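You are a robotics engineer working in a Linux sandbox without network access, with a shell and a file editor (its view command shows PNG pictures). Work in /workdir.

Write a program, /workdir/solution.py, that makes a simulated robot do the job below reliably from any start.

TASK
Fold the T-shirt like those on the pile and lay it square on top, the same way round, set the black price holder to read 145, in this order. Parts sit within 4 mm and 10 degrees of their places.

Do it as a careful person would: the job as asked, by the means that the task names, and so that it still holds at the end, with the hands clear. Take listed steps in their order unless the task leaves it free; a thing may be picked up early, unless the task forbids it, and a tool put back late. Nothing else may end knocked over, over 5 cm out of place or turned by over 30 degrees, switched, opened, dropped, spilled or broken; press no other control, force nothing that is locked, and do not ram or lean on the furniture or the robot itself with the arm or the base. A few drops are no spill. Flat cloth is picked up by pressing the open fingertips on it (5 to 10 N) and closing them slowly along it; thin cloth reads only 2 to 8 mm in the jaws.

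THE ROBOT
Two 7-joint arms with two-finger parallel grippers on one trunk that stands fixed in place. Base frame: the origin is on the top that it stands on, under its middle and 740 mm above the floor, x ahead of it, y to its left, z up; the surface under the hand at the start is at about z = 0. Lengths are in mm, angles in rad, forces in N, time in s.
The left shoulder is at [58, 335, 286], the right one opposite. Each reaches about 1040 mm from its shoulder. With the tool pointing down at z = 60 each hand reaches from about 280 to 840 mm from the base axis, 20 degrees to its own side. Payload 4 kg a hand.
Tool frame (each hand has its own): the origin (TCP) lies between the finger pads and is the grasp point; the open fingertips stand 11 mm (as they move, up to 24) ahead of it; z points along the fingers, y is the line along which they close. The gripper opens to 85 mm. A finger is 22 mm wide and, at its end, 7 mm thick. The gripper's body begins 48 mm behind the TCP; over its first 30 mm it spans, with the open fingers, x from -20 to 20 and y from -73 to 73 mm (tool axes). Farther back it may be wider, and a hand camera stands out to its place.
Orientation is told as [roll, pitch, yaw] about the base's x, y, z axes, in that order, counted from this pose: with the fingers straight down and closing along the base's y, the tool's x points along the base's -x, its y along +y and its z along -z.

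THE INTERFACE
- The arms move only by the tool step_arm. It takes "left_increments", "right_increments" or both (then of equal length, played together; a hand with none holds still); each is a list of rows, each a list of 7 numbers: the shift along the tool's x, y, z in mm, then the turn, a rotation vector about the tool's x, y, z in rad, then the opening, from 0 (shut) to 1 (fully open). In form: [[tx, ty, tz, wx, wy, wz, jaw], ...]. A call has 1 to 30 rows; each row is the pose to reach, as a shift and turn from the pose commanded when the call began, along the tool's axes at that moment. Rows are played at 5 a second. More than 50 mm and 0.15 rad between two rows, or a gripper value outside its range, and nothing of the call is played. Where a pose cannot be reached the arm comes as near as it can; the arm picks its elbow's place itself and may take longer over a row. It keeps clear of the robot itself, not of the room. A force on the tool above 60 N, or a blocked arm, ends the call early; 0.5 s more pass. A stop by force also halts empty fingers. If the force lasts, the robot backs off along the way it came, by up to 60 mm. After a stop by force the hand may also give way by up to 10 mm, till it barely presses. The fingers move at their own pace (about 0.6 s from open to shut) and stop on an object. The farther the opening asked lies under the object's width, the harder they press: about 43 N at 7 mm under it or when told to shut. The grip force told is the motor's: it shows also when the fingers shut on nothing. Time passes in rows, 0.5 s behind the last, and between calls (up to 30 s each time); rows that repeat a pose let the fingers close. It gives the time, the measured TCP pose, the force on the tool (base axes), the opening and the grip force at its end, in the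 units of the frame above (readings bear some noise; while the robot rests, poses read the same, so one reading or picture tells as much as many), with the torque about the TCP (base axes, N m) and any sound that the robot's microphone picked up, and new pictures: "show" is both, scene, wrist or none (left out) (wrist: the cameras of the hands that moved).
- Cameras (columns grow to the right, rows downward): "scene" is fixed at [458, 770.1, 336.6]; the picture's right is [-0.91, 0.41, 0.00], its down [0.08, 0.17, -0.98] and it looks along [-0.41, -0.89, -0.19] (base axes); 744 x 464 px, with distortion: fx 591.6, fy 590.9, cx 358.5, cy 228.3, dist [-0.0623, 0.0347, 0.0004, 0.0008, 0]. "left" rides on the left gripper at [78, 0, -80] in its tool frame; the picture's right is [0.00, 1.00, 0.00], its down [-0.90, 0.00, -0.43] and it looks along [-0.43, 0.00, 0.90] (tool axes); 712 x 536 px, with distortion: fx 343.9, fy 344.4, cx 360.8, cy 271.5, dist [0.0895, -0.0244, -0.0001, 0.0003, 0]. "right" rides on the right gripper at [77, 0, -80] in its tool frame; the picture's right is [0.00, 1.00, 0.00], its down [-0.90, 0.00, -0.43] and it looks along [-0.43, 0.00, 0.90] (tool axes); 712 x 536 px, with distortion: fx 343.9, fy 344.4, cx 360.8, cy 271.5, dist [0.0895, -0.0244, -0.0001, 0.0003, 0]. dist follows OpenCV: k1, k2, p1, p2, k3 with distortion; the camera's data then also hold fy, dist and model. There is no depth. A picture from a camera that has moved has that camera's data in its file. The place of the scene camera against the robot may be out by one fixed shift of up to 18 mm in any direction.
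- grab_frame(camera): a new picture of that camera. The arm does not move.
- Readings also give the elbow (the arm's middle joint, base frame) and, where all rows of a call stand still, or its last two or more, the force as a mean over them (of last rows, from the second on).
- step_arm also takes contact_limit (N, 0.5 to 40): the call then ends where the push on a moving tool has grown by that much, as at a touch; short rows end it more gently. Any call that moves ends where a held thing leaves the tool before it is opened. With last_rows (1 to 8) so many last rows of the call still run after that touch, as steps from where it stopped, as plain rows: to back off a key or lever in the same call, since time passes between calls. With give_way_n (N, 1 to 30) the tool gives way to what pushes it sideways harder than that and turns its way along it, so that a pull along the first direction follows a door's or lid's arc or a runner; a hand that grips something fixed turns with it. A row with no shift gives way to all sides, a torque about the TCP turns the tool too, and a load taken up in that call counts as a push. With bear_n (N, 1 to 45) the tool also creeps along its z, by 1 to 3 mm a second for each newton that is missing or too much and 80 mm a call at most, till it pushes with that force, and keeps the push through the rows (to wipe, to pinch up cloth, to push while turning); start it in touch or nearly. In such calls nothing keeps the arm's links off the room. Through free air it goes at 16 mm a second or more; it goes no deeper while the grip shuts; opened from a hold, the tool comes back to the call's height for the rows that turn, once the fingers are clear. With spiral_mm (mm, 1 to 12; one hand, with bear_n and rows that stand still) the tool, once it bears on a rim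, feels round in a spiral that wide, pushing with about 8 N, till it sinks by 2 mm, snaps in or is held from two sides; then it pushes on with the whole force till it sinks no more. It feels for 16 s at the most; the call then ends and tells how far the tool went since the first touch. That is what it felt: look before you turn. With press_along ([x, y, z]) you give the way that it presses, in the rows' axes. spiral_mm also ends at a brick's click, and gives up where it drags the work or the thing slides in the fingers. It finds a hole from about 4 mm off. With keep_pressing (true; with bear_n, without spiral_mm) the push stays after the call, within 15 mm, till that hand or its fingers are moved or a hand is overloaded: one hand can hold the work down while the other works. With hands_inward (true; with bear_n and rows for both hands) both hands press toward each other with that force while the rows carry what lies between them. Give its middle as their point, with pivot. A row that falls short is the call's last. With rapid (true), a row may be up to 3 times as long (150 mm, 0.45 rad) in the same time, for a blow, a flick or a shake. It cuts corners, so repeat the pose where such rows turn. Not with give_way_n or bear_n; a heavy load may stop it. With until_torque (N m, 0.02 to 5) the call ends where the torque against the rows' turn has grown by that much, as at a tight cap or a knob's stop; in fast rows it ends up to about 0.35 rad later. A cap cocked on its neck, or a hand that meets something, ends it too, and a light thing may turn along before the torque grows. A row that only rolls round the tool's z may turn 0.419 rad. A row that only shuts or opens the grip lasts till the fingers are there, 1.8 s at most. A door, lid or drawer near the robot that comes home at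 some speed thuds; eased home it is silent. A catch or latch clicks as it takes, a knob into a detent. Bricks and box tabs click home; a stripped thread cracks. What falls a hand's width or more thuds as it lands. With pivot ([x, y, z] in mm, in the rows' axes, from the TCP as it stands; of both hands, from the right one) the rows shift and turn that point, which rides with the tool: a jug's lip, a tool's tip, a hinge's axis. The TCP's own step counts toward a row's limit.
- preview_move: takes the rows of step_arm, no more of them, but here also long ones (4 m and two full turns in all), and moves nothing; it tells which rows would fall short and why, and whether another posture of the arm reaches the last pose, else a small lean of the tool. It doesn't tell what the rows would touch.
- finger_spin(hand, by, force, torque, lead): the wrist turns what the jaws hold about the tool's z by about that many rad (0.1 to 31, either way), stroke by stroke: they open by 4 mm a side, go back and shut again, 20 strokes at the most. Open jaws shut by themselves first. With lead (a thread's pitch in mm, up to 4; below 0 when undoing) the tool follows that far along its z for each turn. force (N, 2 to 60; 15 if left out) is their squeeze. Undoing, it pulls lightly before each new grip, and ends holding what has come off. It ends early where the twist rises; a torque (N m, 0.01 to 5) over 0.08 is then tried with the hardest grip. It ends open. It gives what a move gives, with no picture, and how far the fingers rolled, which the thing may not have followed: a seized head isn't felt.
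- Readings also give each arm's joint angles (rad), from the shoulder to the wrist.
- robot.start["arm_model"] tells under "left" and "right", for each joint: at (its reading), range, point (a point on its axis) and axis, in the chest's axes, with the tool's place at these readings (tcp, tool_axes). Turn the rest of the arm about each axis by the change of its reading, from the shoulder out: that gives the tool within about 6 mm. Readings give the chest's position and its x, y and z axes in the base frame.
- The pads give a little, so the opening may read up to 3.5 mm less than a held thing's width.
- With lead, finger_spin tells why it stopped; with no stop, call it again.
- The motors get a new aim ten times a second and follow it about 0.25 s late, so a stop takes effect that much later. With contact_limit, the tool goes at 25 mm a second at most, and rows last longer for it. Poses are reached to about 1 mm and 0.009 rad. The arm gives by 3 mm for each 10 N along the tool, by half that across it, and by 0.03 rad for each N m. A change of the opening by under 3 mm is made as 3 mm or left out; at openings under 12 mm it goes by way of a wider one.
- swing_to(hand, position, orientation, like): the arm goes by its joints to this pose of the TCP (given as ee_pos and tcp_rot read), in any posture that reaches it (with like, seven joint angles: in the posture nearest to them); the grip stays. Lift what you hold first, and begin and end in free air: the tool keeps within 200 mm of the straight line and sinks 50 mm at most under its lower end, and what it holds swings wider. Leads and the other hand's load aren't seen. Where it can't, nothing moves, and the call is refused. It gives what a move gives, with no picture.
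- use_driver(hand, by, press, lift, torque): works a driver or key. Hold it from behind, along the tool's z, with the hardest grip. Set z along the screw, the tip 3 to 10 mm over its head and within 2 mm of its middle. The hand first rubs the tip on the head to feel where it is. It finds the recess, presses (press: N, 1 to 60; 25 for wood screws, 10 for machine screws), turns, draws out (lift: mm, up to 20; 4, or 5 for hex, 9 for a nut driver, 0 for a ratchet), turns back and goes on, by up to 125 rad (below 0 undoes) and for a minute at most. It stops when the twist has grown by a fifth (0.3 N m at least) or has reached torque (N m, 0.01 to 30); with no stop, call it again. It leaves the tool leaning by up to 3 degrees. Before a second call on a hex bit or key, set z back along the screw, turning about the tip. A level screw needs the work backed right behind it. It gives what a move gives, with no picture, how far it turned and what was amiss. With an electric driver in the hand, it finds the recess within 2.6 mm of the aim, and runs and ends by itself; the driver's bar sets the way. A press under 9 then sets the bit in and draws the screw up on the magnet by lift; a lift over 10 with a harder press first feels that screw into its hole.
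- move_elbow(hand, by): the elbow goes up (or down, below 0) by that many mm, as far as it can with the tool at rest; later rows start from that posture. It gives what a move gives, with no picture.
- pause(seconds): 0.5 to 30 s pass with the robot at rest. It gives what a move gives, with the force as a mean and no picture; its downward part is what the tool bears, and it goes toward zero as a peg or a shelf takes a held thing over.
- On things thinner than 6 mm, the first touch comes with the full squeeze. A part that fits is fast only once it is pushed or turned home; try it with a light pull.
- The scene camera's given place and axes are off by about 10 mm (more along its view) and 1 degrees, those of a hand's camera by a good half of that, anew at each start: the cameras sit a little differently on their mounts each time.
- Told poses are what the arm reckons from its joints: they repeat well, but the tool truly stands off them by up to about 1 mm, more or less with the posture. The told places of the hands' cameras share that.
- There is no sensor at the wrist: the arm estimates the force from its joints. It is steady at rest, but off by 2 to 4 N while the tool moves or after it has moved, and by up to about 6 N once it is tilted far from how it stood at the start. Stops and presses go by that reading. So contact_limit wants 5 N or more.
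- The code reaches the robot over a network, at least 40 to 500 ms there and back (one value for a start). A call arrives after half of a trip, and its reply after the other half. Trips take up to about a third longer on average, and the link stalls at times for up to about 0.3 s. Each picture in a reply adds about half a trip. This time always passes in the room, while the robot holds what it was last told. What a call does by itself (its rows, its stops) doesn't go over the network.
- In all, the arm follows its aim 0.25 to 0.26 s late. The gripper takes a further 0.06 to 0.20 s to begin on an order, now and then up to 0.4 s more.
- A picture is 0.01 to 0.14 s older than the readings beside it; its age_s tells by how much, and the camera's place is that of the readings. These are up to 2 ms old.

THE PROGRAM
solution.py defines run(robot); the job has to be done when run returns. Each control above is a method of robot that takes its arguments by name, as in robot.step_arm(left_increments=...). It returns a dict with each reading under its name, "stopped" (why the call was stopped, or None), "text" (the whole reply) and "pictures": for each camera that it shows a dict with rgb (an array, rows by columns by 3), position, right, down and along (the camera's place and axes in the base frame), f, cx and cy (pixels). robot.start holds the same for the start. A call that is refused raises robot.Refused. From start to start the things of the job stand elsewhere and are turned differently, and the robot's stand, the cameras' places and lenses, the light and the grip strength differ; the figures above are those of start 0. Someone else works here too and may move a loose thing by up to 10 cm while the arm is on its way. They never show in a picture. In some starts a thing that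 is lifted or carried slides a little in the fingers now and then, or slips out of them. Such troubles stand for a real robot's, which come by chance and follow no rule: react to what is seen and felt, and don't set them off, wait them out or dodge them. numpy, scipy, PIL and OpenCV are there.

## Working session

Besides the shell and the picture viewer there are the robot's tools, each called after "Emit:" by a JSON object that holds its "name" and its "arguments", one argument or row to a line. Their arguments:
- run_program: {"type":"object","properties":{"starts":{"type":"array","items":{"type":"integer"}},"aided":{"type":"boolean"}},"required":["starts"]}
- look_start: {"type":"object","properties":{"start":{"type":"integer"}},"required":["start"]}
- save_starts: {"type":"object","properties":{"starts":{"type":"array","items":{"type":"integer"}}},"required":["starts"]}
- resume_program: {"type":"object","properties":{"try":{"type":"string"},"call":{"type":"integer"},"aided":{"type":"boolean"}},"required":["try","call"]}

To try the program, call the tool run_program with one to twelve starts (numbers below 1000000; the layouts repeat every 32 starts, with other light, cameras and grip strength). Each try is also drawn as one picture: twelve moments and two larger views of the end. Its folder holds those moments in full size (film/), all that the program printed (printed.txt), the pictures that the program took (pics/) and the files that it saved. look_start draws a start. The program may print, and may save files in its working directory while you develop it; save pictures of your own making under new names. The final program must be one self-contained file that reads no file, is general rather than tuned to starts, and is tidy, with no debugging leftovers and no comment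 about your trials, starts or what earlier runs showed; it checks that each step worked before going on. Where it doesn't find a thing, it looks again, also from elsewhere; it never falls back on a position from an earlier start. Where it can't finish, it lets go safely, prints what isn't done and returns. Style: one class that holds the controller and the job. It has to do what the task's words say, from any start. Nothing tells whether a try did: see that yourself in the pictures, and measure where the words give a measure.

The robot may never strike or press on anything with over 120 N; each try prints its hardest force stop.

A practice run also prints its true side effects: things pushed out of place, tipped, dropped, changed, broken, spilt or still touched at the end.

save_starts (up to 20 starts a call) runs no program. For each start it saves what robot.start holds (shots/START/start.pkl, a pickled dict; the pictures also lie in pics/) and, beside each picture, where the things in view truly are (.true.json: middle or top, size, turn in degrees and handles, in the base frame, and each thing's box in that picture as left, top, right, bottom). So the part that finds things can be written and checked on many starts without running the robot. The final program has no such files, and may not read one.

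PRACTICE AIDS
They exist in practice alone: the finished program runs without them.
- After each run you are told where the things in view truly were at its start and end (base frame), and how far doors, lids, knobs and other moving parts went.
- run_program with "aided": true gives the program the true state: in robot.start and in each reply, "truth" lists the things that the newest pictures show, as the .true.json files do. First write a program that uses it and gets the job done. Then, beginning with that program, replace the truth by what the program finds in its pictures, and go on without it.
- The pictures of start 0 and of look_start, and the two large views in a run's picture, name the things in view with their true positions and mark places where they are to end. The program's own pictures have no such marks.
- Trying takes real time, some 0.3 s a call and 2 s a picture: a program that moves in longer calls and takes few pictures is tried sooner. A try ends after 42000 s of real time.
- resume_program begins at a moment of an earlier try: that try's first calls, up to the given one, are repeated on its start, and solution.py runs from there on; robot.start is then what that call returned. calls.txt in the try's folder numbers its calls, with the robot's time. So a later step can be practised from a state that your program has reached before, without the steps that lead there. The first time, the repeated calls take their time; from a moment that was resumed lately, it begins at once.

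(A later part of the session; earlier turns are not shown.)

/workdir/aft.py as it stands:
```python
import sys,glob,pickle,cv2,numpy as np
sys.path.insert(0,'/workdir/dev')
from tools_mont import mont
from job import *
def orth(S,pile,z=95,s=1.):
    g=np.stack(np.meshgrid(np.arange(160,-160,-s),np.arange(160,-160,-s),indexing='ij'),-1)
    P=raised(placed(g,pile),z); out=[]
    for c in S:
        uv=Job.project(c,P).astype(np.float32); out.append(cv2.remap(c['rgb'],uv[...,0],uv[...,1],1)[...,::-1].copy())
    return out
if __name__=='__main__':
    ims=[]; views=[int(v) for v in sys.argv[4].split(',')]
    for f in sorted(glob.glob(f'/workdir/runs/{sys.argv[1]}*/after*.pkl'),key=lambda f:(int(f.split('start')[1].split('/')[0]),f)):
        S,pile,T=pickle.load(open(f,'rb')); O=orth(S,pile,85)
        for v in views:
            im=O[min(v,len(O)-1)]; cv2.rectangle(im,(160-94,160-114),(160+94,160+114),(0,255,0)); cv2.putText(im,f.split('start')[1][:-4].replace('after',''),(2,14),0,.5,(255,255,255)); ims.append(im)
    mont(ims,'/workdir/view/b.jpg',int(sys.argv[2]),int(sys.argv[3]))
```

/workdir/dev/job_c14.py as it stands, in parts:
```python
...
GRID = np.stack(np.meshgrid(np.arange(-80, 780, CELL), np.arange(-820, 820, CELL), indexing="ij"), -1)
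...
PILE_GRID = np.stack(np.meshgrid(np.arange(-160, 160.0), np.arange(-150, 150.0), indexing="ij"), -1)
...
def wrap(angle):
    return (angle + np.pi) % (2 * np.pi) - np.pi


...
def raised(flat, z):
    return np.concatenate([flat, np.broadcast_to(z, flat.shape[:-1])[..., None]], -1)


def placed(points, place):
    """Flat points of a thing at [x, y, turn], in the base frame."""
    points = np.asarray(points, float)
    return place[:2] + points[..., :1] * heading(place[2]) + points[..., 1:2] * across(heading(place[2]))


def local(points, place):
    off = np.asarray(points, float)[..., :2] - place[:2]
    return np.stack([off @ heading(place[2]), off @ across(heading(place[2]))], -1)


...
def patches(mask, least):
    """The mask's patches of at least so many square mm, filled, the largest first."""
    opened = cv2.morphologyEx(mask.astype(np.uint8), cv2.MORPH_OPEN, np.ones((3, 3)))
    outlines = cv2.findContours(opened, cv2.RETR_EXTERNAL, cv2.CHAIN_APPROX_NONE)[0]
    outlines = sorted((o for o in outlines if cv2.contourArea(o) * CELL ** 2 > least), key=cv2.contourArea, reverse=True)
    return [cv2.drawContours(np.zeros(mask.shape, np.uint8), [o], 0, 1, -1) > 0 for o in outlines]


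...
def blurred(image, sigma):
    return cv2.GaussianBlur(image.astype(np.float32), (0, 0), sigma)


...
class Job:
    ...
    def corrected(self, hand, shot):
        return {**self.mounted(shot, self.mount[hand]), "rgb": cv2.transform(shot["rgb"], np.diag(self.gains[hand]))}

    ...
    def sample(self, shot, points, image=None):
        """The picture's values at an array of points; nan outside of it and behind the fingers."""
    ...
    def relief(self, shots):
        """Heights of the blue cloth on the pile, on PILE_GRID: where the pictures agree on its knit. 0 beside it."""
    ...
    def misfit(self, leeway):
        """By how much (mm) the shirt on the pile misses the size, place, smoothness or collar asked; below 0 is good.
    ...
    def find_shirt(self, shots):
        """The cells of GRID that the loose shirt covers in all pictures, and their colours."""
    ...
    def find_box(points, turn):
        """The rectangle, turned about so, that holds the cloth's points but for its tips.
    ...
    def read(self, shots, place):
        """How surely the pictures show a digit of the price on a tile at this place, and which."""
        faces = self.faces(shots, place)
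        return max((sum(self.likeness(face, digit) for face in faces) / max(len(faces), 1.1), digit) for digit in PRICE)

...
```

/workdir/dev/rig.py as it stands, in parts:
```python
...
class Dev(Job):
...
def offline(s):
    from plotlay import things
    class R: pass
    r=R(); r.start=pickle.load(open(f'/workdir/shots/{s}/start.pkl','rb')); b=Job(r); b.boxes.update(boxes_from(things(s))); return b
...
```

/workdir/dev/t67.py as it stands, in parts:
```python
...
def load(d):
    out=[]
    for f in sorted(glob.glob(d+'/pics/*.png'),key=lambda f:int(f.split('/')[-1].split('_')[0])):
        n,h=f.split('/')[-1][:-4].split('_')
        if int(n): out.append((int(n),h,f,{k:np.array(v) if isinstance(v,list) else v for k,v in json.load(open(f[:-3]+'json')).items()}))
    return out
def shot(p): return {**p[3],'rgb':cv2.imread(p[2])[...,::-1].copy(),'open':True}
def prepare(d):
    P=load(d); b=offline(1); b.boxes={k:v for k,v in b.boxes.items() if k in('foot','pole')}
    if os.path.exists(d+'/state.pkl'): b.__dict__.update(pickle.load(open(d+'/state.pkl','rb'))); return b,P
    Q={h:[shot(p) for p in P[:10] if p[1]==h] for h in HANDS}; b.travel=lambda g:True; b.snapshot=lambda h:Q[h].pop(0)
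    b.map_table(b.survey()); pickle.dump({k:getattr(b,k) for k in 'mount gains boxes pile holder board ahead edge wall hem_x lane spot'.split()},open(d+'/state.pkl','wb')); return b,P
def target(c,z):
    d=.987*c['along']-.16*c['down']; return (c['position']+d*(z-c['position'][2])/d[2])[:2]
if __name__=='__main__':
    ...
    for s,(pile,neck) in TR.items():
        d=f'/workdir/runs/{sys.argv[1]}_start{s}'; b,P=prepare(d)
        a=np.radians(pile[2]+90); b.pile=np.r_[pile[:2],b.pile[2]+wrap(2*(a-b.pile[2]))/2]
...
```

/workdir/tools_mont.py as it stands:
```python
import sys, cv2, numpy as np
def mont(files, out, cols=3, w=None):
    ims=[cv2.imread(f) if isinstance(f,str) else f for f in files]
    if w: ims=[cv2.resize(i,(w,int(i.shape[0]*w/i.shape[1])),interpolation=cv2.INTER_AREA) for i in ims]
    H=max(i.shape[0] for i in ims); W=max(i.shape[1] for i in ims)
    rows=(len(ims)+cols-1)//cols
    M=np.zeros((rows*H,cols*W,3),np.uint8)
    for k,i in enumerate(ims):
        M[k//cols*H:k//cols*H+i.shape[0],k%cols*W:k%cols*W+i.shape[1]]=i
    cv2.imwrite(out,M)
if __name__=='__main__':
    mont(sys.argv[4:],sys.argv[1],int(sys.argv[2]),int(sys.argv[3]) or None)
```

View /workdir/view/b.jpg

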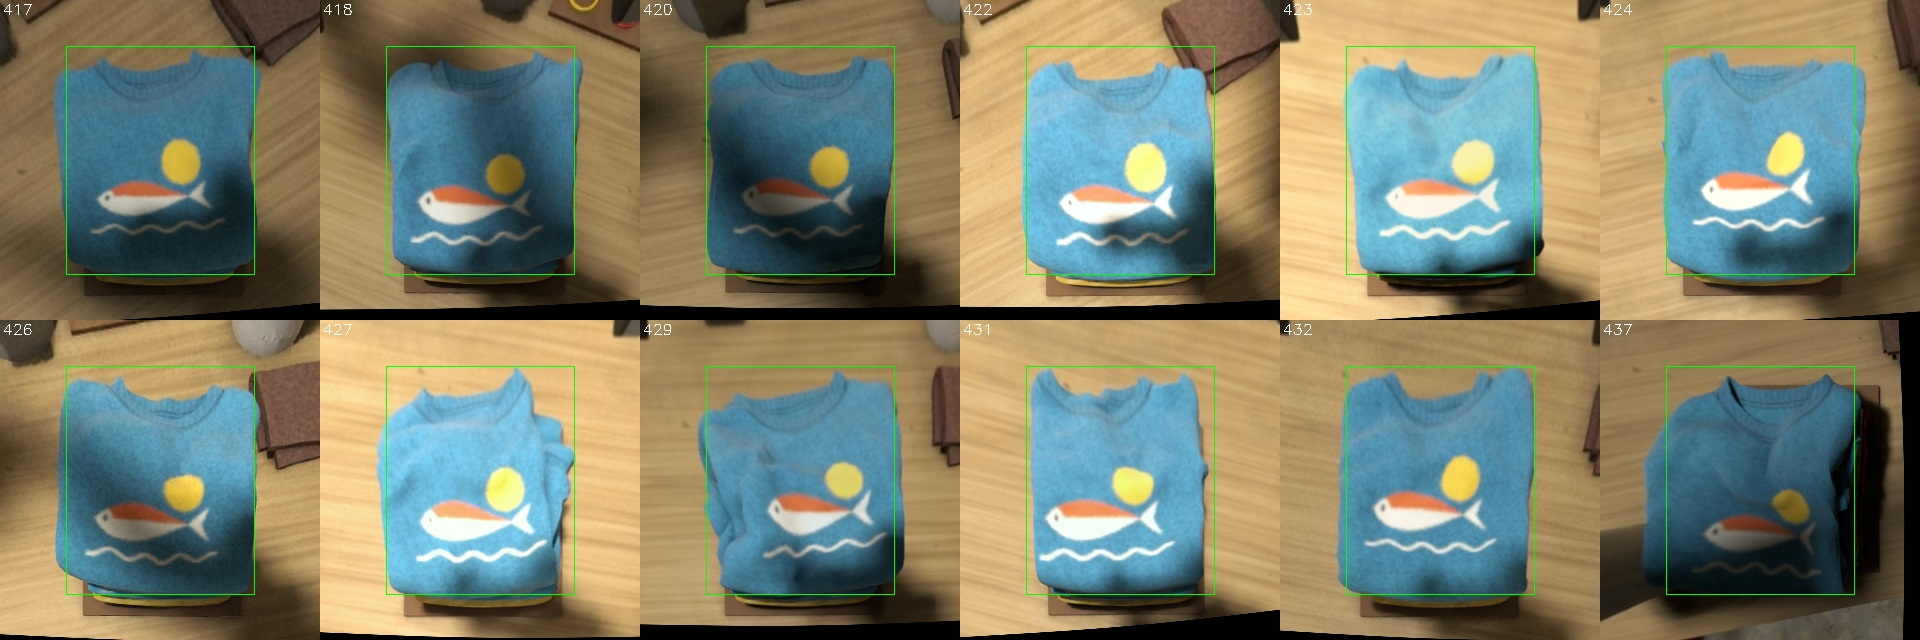

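View /workdir/view/a.jpg

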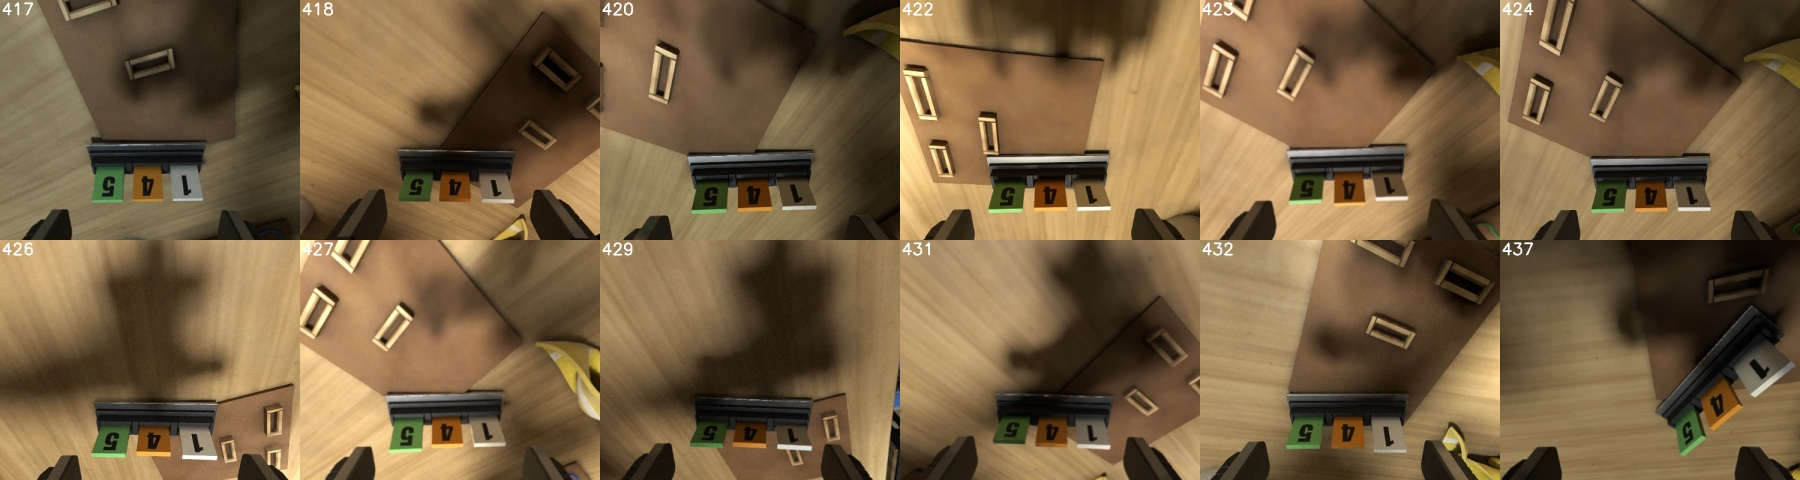

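```bash
cd /workdir/dev; cat > t68.py <<'E'
"""reliefs of all placements -> placements.pkl"""
from t67 import *
job.note=lambda *a:None
out=[]; TR=eval(open('truth056.txt').read())
for s,(pile,neck) in TR.items():
    d=f'/workdir/runs/056_start{s}'; b,P=prepare(d); a=np.radians(pile[2]+90); b.pile=np.r_[pile[:2],b.pile[2]+wrap(2*(a-b.pile[2]))/2]
    V=[p for p in P[10:] if np.linalg.norm(target(p[3],66)-b.pile[:2])<25]
    for k in range(0,len(V),8):
        S=[b.corrected(p[1],shot(p)) for p in V[k+3:k+8]]; out.append((f'{s}.{k//8}',S,b.pile,b.relief(S)))
for f in sorted(glob.glob('/workdir/runs/055*/after*.pkl')):
    S,b.pile,T=pickle.load(open(f,'rb')); out.append((f.split('start')[1][:3]+'.'+f[-5],S,b.pile,b.relief(S)))
pickle.dump(out,open('placements.pkl','wb'))
E
cat > t69.py <<'E'
from t67 import *
b=offline(1); ims=[]
for n,S,b.pile,H in pickle.load(open('placements.pkl','rb')):
    Hm=cv2.medianBlur(H.astype(np.uint8),15); pts=raised(placed(PILE_GRID,b.pile),np.where(Hm>0,Hm,66))
    im=np.nan_to_num(np.nanmean([b.sample(c,pts) for c in S],0)); im=np.clip(im*130/np.median(im[H>0][:,1]),0,255).astype(np.uint8)[::-1,::-1,::-1][15:-15,25:-25].copy()
    hm=cv2.applyColorMap(np.clip((cv2.medianBlur(H.astype(np.uint8),5)-66.)*4.5,0,255).astype(np.uint8),cv2.COLORMAP_TURBO)[::-1,::-1][15:-15,25:-25]
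    cv2.putText(im,n,(2,16),0,.6,(255,255,255),2); ims.append(np.hstack([im,hm]))
mont(ims,'/workdir/view/b.jpg',5,390)
E
time python3 t68.py; python3 t69.py
```

```text
real	1m35.402s
user	1m33.924s
sys	0m1.288s
```

View /workdir/view/b.jpg

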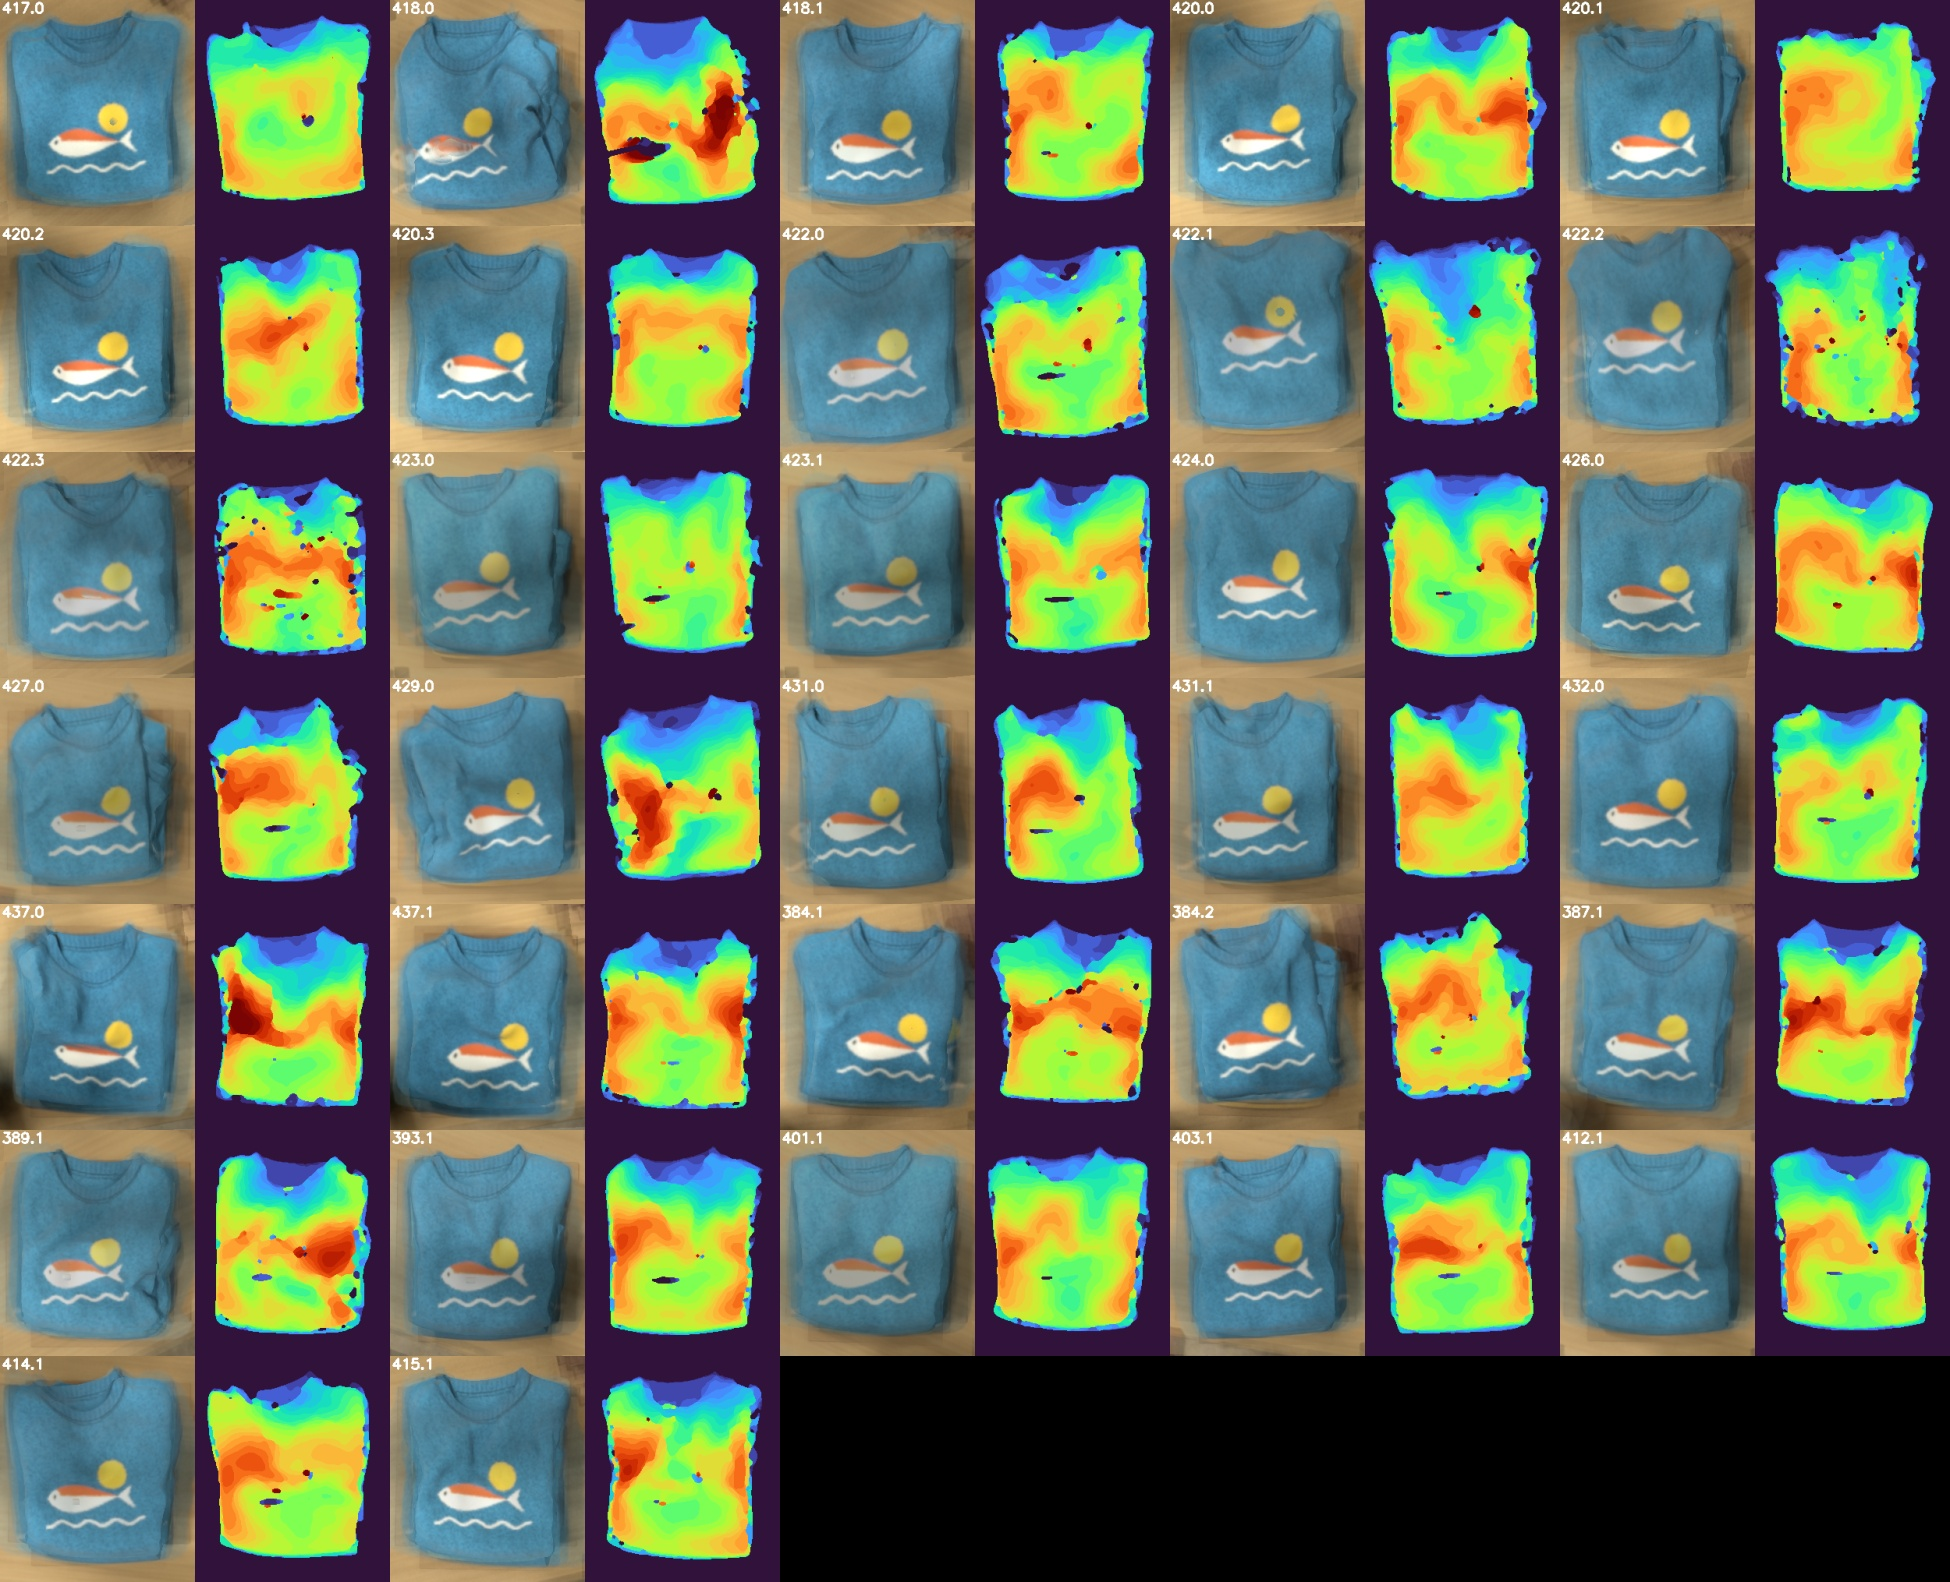

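```bash
cd /workdir/dev; cat > t70.py <<'E'
from t67 import *
b=offline(1); R={}; job.note=lambda k,a=None,c=None:R.__setitem__(k,a); ims=[]
N='x y L W stick fill low high cx cy clear'.split()
for n,S,b.pile,H in pickle.load(open('placements.pkl','rb')):
    Q=[S,[]]; b.views=lambda *a:Q.pop(0); b.grip=lambda *a:0; b.relief=lambda s:H; b.misfit(0); m=R['misfit']
    pl,half,fill,ex=b.find_box(PILE_GRID[::2,::2][H[::2,::2]>0],0.); q=local(PILE_GRID[H>0],pl)
    gaps=[np.linalg.norm(q-half*[a,c],axis=1).min() for a in(1,-1) for c in(1,-1)]
    Hm=cv2.medianBlur(H.astype(np.uint8),21).astype(np.float32); inner=cv2.erode(patches(H>0,100)[0].astype(np.uint8),np.ones((25,25)))>0
    g=np.hypot(*np.gradient(blurred(Hm,2)))[inner&(PILE_GRID[...,0]<65)]
    print(n,(2*half).round(),pl[:2].round(),'fill',round(fill,3),'gap',round(max(gaps)),'high',m[7]+55,'stick',round(m[4]+14.5,1),'cy',m[9]+20,'slope',np.percentile(g,[90,98]).round(2),[N[i] for i in range(11) if m[i]>=0])
E
python3 t70.py; cat > t71.py <<'E'
"""overhead looks of an unaided run -> view/a.jpg"""
from t67 import *
job.note=lambda *a:None
ims=[]
for s in sys.argv[4:]:
    s,*sl=s.split(':'); d=f'/workdir/runs/{sys.argv[1]}_start{s}'; b,P=prepare(d); T={int(l.split()[0]):l.split()[1] for l in open(d+'/calls.txt') if l[0].isdigit()}
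    L=[(p,q) for p,q in zip(P[10:],P[11:]) if q[0]==p[0]+1 and p[1]!=q[1]]
    for p,q in L[slice(*[int(v) if v else None for v in sl]) if sl else slice(None)]:
        m,v=b.find_shirt([b.corrected(r[1],shot(r)) for r in(p,q)]); im=np.nan_to_num(np.nanmean(v,0)).astype(np.uint8)[...,::-1].copy()
        cv2.drawContours(im,cv2.findContours(m.astype(np.uint8),0,1)[0],-1,(255,255,255),1); pl,half,fill,ex=b.find_box(GRID[m],0.)
        o=0 if b.ahead>0 else 80; im=im[70+o:350+o,135:435].copy(); cv2.putText(im,f'{s}#{p[0]}'+(f' {2*half[0]:.0f}x{2*half[1]:.0f}e{ex:.0f}' if fill>.85 and half[1]<120 else ''),(2,18),0,.65,(255,255,255),2); ims.append(im)
mont(ims,'/workdir/view/a.jpg',int(sys.argv[2]),int(sys.argv[3]))
E
python3 t71.py 056 12 160 422
```

```text
417.0 [223. 193.] [3. 3.] fill 0.96 gap 14 high 38.0 stick 11.0 cy 12.0 slope [0.5 0.8] []
418.0 [230. 194.] [0. 5.] fill 0.932 gap 28 high 62.0 stick 10.2 cy 29.0 slope [1.05 2.28] ['low', 'high', 'cy']
418.1 [223. 185.] [ 2. -4.] fill 0.964 gap 16 high 42.0 stick 7.4 cy 2.0 slope [0.5  0.78] []
420.0 [219. 185.] [ 1. -1.] fill 0.972 gap 16 high 48.0 stick 14.4 cy 1.0 slope [0.68 1.2 ] []
420.1 [208. 184.] [ 2. -1.] fill 0.955 gap 17 high 42.0 stick 15.3 cy 12.0 slope [0.46 0.67] ['stick']
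420.2 [221. 181.] [ 1. -0.] fill 0.975 gap 14 high 46.0 stick 5.7 cy 24.0 slope [0.58 0.9 ] ['cy']
420.3 [219. 183.] [ 1. -0.] fill 0.973 gap 11 high 42.0 stick 6.5 cy 9.0 slope [0.57 0.86] []
422.0 [232. 202.] [-6.  6.] fill 0.961 gap 15 high 38.0 stick 7.5 cy 20.0 slope [0.62 1.05] ['y', 'cy']
422.1 [239. 196.] [9. 3.] fill 0.956 gap 18 high 38.0 stick 13.4 cy 1.0 slope [0.59 1.37] ['x', 'y', 'cx', 'clear']
422.2 [241. 184.] [9. 3.] fill 0.959 gap 18 high 44.0 stick 13.0 cy 18.0 slope [0.76 2.74] ['x', 'cx', 'clear']
422.3 [216. 187.] [-5.  1.] fill 0.97 gap 15 high 46.0 stick 8.4 cy 6.0 slope [0.78 2.46] []
423.0 [226. 187.] [4. 0.] fill 0.95 gap 19 high 36.0 stick 13.4 cy 26.0 slope [0.48 0.94] ['cy']
423.1 [216. 189.] [-2. -4.] fill 0.967 gap 13 high 40.0 stick 5.6 cy 3.0 slope [0.62 1.08] []
424.0 [230. 196.] [ 2. -2.] fill 0.961 gap 15 high 42.0 stick 10.1 cy 3.0 slope [0.54 0.86] []
426.0 [214. 190.] [-2.  2.] fill 0.97 gap 16 high 44.0 stick 6.7 cy 7.0 slope [0.59 0.84] []
427.0 [218. 184.] [-4.  5.] fill 0.955 gap 21 high 46.0 stick 11.3 cy 15.0 slope [0.83 2.27] []
429.0 [223. 193.] [ 0. -3.] fill 0.96 gap 23 high 52.0 stick 7.2 cy 12.0 slope [1.04 1.84] []
431.0 [225. 177.] [-3.  1.] fill 0.961 gap 20 high 46.0 stick 9.9 cy 36.0 slope [0.67 1.07] ['cy']
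431.1 [221. 175.] [0. 2.] fill 0.974 gap 15 high 44.0 stick 6.3 cy 26.0 slope [0.55 0.92] ['cy']
432.0 [224. 190.] [-3.  4.] fill 0.968 gap 12 high 38.0 stick 8.1 cy 5.0 slope [0.58 0.87] []
437.0 [218. 184.] [-4.  1.] fill 0.969 gap 14 high 56.0 stick 9.4 cy 6.0 slope [0.9  1.86] ['high']
437.1 [217. 187.] [-6.  4.] fill 0.968 gap 18 high 46.0 stick 7.4 cy 7.0 slope [0.75 1.48] []
384.1 [219. 187.] [ 1. -2.] fill 0.966 gap 12 high 48.0 stick 12.4 cy 25.0 slope [0.7  1.56] ['cy']
384.2 [220. 179.] [6. 5.] fill 0.947 gap 28 high 44.0 stick 10.3 cy 30.0 slope [0.66 2.21] ['x', 'cy']
387.1 [224. 182.] [3. 2.] fill 0.971 gap 15 high 50.0 stick 10.8 cy 1.0 slope [0.65 1.2 ] []
389.1 [219. 189.] [-3.  1.] fill 0.971 gap 16 high 52.0 stick 7.3 cy 1.0 slope [0.83 1.71] []
393.1 [225. 186.] [-2.  0.] fill 0.965 gap 14 high 44.0 stick 10.3 cy 11.0 slope [0.57 0.82] []
401.1 [221. 193.] [2. 4.] fill 0.966 gap 15 high 40.0 stick 8.8 cy 16.0 slope [0.5  0.74] []
403.1 [223. 183.] [-1.  2.] fill 0.962 gap 16 high 48.0 stick 8.5 cy 11.0 slope [0.72 1.2 ] []
412.1 [226. 189.] [4. 1.] fill 0.97 gap 17 high 42.0 stick 9.3 cy 0.0 slope [0.63 1.01] []
414.1 [221. 191.] [0. 2.] fill 0.96 gap 16 high 46.0 stick 10.3 cy 21.0 slope [0.53 0.76] ['cy']
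415.1 [228. 188.] [2. 1.] fill 0.971 gap 15 high 48.0 stick 9.0 cy 7.0 slope [0.69 1.14] []
```

View /workdir/view/a.jpg

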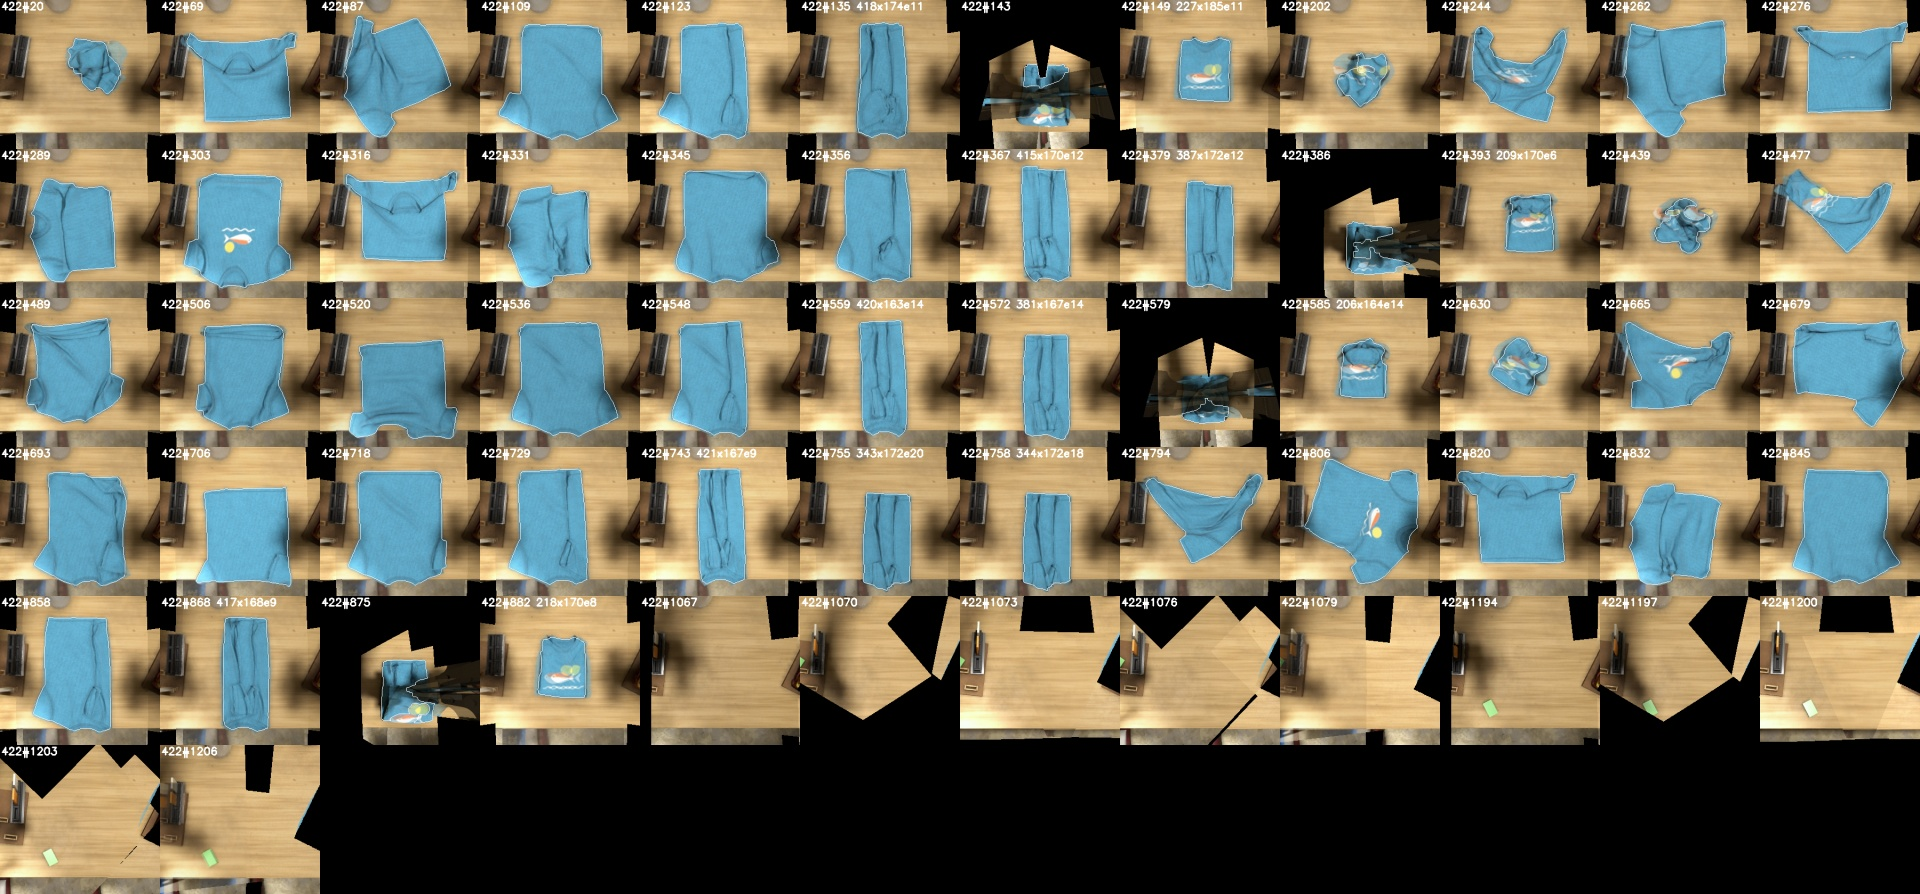

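```bash
cd /workdir/dev; cat > t72.py <<'E'
"""step sequence of unaided runs from their looks"""
from t67 import *
job.note=lambda *a:None
for d in sorted(glob.glob(f'/workdir/runs/{sys.argv[1]}_start*'))[int(sys.argv[2])::2]:
    b,P=prepare(d); L=[(p,q) for p,q in zip(P[10:],P[11:]) if q[0]==p[0]+1 and p[1]!=q[1]]; o=[]; keep=[]
    for p,q in L:
        if p[3]['position'][2]<300: o.append('roll'); continue
        if abs(p[3]['position'][2]-494)>4 or abs(q[3]['position'][2]-494)>4: o.append('~'); continue
        m,v=b.find_shirt([b.corrected(r[1],shot(r)) for r in(p,q)]); pl,half,fill,ex=b.find_box(GRID[m],0.); keep.append((p[0],m))
        o.append(f'#{p[0]}:{2*half[0]:.0f}x{2*half[1]:.0f}'+(f'@{GRID[m][:,0].max()-b.edge:+.0f}' if half[0]>150 else '') if fill>.88 and half[1]<110 and half[0]>95 else 'H' if m.sum()*4<40000 else '.')
    print(d[-3:],b.edge,' '.join(o).replace('. ','.').replace('~ ','~'),flush=True); pickle.dump(keep,open(d+'/masks.pkl','wb'))
E
(python3 t72.py 056 0 > /tmp/a0 & python3 t72.py 056 1 > /tmp/a1; wait); sort /tmp/a0 /tmp/a1; cd ../runs; for d in 055_* 053_* 048_*; do awk -v n=${d: -3} '/^STRIP/{f=1;next} f&&/^\[/{c++; if($0~/F\[[^]]*\]g[0-9]\.[0-9] r.*g[0-9]\.[0-9]/ && k<2){k++; print n, $5,$6,$7,$8,$9,$10,$11}} /^ROLL|^CYCLE/{f=0;k=0}' $d/log.txt; done | sed -E 's/\]\[[^]]*\]F\[[^]]*\]/]/g' | paste - - | sed -E 's/\t[0-9]+ l\[[^]]*\]/ -> /; s/(-> g[0-9.]+) r\[[^]]*\]/\1 /' | cut -c1-110
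```

```text
417 558.0 H ....#124:419x170@+12 #137:257x174 #140:256x174 ........#297:416x176@+10 roll #312:226x178
418 558.0 H ......#167:415x172@+6 roll #182:230x177 #235:206x131 ..........#407:419x168@+12 roll #423:221x170
420 558.0 H ..H ....#200:400x170@+14 roll #218:220x180 H ......#385:414x161@-4 roll #401:205x166 H .....#552:420x165@+14 roll #566:223x166 H ......#737:413x166@+12 roll #751:219x177 ~~~~H
422 562.0 H ....#135:418x174@+16 roll #149:227x185 H .........#367:415x170@-6 #379:387x172@+28 roll #393:209x170 H H .....#559:420x163@+16 #572:381x167@+30 roll #585:206x164 H ......#743:421x167@+12 #755:343x172@+36 #758:344x172@+36 ......#868:417x168@+6 roll #882:218x170 ~~~~~~~~~H
423 558.0 H ........#187:419x165@+16 roll #202:222x174 H .......#378:414x175@+8 roll #393:221x181
424 558.0 H .......#178:419x172@+20 roll #195:231x175
426 558.0 H .........#210:416x174@+6 roll #224:218x185
427 560.0 H ......#184:418x153@+14 roll #203:219x166
429 560.0 H ....#128:409x168@+12 roll #144:223x172
431 560.0 H ........#228:423x162@+18 roll #243:218x165 H ......#415:416x163@-4 roll #435:219x168
432 560.0 H ....#134:413x166@+12 roll #149:228x172
437 746.0 H .....#153:415x171@-38 roll #173:221x177 H ..roll #308:421x175@-36 roll #322:226x179
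384 l[310,-128,4]g7.7 r[303,-266,5]g2.1      -> g2.8 g1.8     
384 l[127,-142,6]g2.4 r[121,-252,9]g0.0      -> g2.4 g1.8     
387 l[134,-136,6]g7.0 r[123,-265,10]g1.9      -> g2.6 g1.9     
389 l[543,-181,5]g3.2 r[542,-300,4]g6.5      -> g3.2 g2.0     
389 l[543,-184,5]g6.8 r[542,-299,4]g6.5      -> g4.1 g3.2     
393 l[546,-184,4]g7.9 r[544,-314,4]g2.9      -> g4.0 g2.3     
396 l[542,-192,4]g6.1 r[543,-326,5]g2.4      -> g2.4 g2.4     
401 l[544,-159,4]g5.9 r[545,-294,5]g5.3      -> g2.9 g2.0     
403 l[542,-222,5]g3.2 r[541,-349,4]g8.3      -> g3.2 g3.5     
408 l[544,-168,4]g5.2 r[543,-311,5]g8.5      -> g4.9 g0.0 stopped in row 5 (right
412 l[542,-148,4]g6.8 r[542,-283,5]g6.4      -> g3.5 g2.9     
414 l[544,-146,5]g2.9 r[545,-277,4]g6.4      -> g2.9 g3.3     
415 l[545,-154,6]g8.0 r[544,-287,5]g6.5      -> g3.2 g3.2     
322 l[544,-182,4]g5.9 r[539,-307,4]g5.9      -> g3.1 g2.3     
324 l[504,-171,6]g3.5 r[518,-292,5]g2.0      -> g3.1 g2.0     
324 l[515,-145,5]g8.6 r[530,-279,4]g7.4      -> g3.9 g3.1     
325 l[505,-196,4]g6.0 r[506,-284,5]g6.0      -> g3.1 g5.2     
326 l[542,-163,5]g8.5 r[540,-309,6]g7.1      -> g3.7 g1.2     
326 l[529,-179,5]g3.2 r[515,-327,4]g2.1      -> g2.8 g2.1     
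327 l[524,-150,4]g2.0 r[517,-284,4]g6.0      -> g1.5 g2.8     
327 l[543,-192,5]g8.5 r[538,-327,5]g0.0      -> g4.0 g2.8     
330 l[509,-101,5]g6.8 r[518,-239,5]g2.5      -> g3.6 g2.5     
333 l[546,-168,5]g3.2 r[546,-285,3]g2.6      -> g3.2 g2.6     
336 l[542,-160,6]g6.3 r[542,-281,5]g6.3      -> g3.1 g3.1     
341 l[128,-123,5]g3.2 r[127,-254,9]g2.4      -> g2.8 g2.0     
341 l[313,-150,5]g2.4 r[309,-266,5]g6.4      -> g2.4 g3.2     
343 l[534,-171,4]g6.9 r[542,-297,4]g6.9      -> g4.3 g2.6     
343 l[523,-159,4]g2.6 r[527,-272,5]g6.9      -> g2.6 g2.6     
347 l[543,-171,4]g3.5 r[542,-322,3]g3.1      -> g3.5 g3.1     
347 l[527,-200,4]g3.1 r[511,-314,3]g8.0      -> g3.1 g2.1     
347 l[538,-158,4]g4.9 r[544,-285,3]g2.8      -> g3.8 g2.4     
192 l[301,-81,4]g1.5 r[299,-204,5]g3.2      -> g1.5 g3.2     
193 l[546,-192,4]g7.5 r[545,-321,4]g3.2      -> g3.2 g3.2     
195 l[313,-158,4]g1.9 r[318,-264,5]g5.3      -> g1.9 g1.9     
200 l[542,-200,5]g2.4 r[543,-330,4]g2.4      -> g2.4 g2.4     
203 l[543,-205,5]g3.6 r[543,-341,4]g2.9      -> g3.2 g2.3     
207 l[532,-156,4]g4.8 r[523,-284,4]g3.1      -> g3.1 g2.7     
207 l[531,-157,4]g2.3 r[535,-250,5]g2.7      -> g2.3 g2.3     
210 l[505,-129,4]g4.0 r[518,-271,5]g8.3      -> g3.6 g2.2     
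210 l[522,-168,4]g4.0 r[511,-295,5]g7.9      -> g3.2 g3.2     
212 l[544,-228,5]g3.1 r[535,-351,4]g8.4      -> g3.1 g2.4     
214 l[545,-166,4]g3.2 r[539,-305,4]g6.9      -> g3.2 g0.0 stopped in row 4 (right
214 l[545,-166,5]g6.9 r[545,-300,5]g8.5      -> g3.7 g2.8     
217 l[524,-126,4]g8.5 r[517,-263,6]g6.8      -> g0.0 g0.0 stopped in row 3 (right
217 l[545,-174,4]g8.8 r[523,-300,5]g8.1      -> g3.6 g2.0     
218 l[511,-226,5]g8.4 r[511,-361,4]g2.4      -> g3.6 g2.0     
221 l[542,-172,4]g8.1 r[542,-323,4]g8.5      -> g2.9 g2.3     
```

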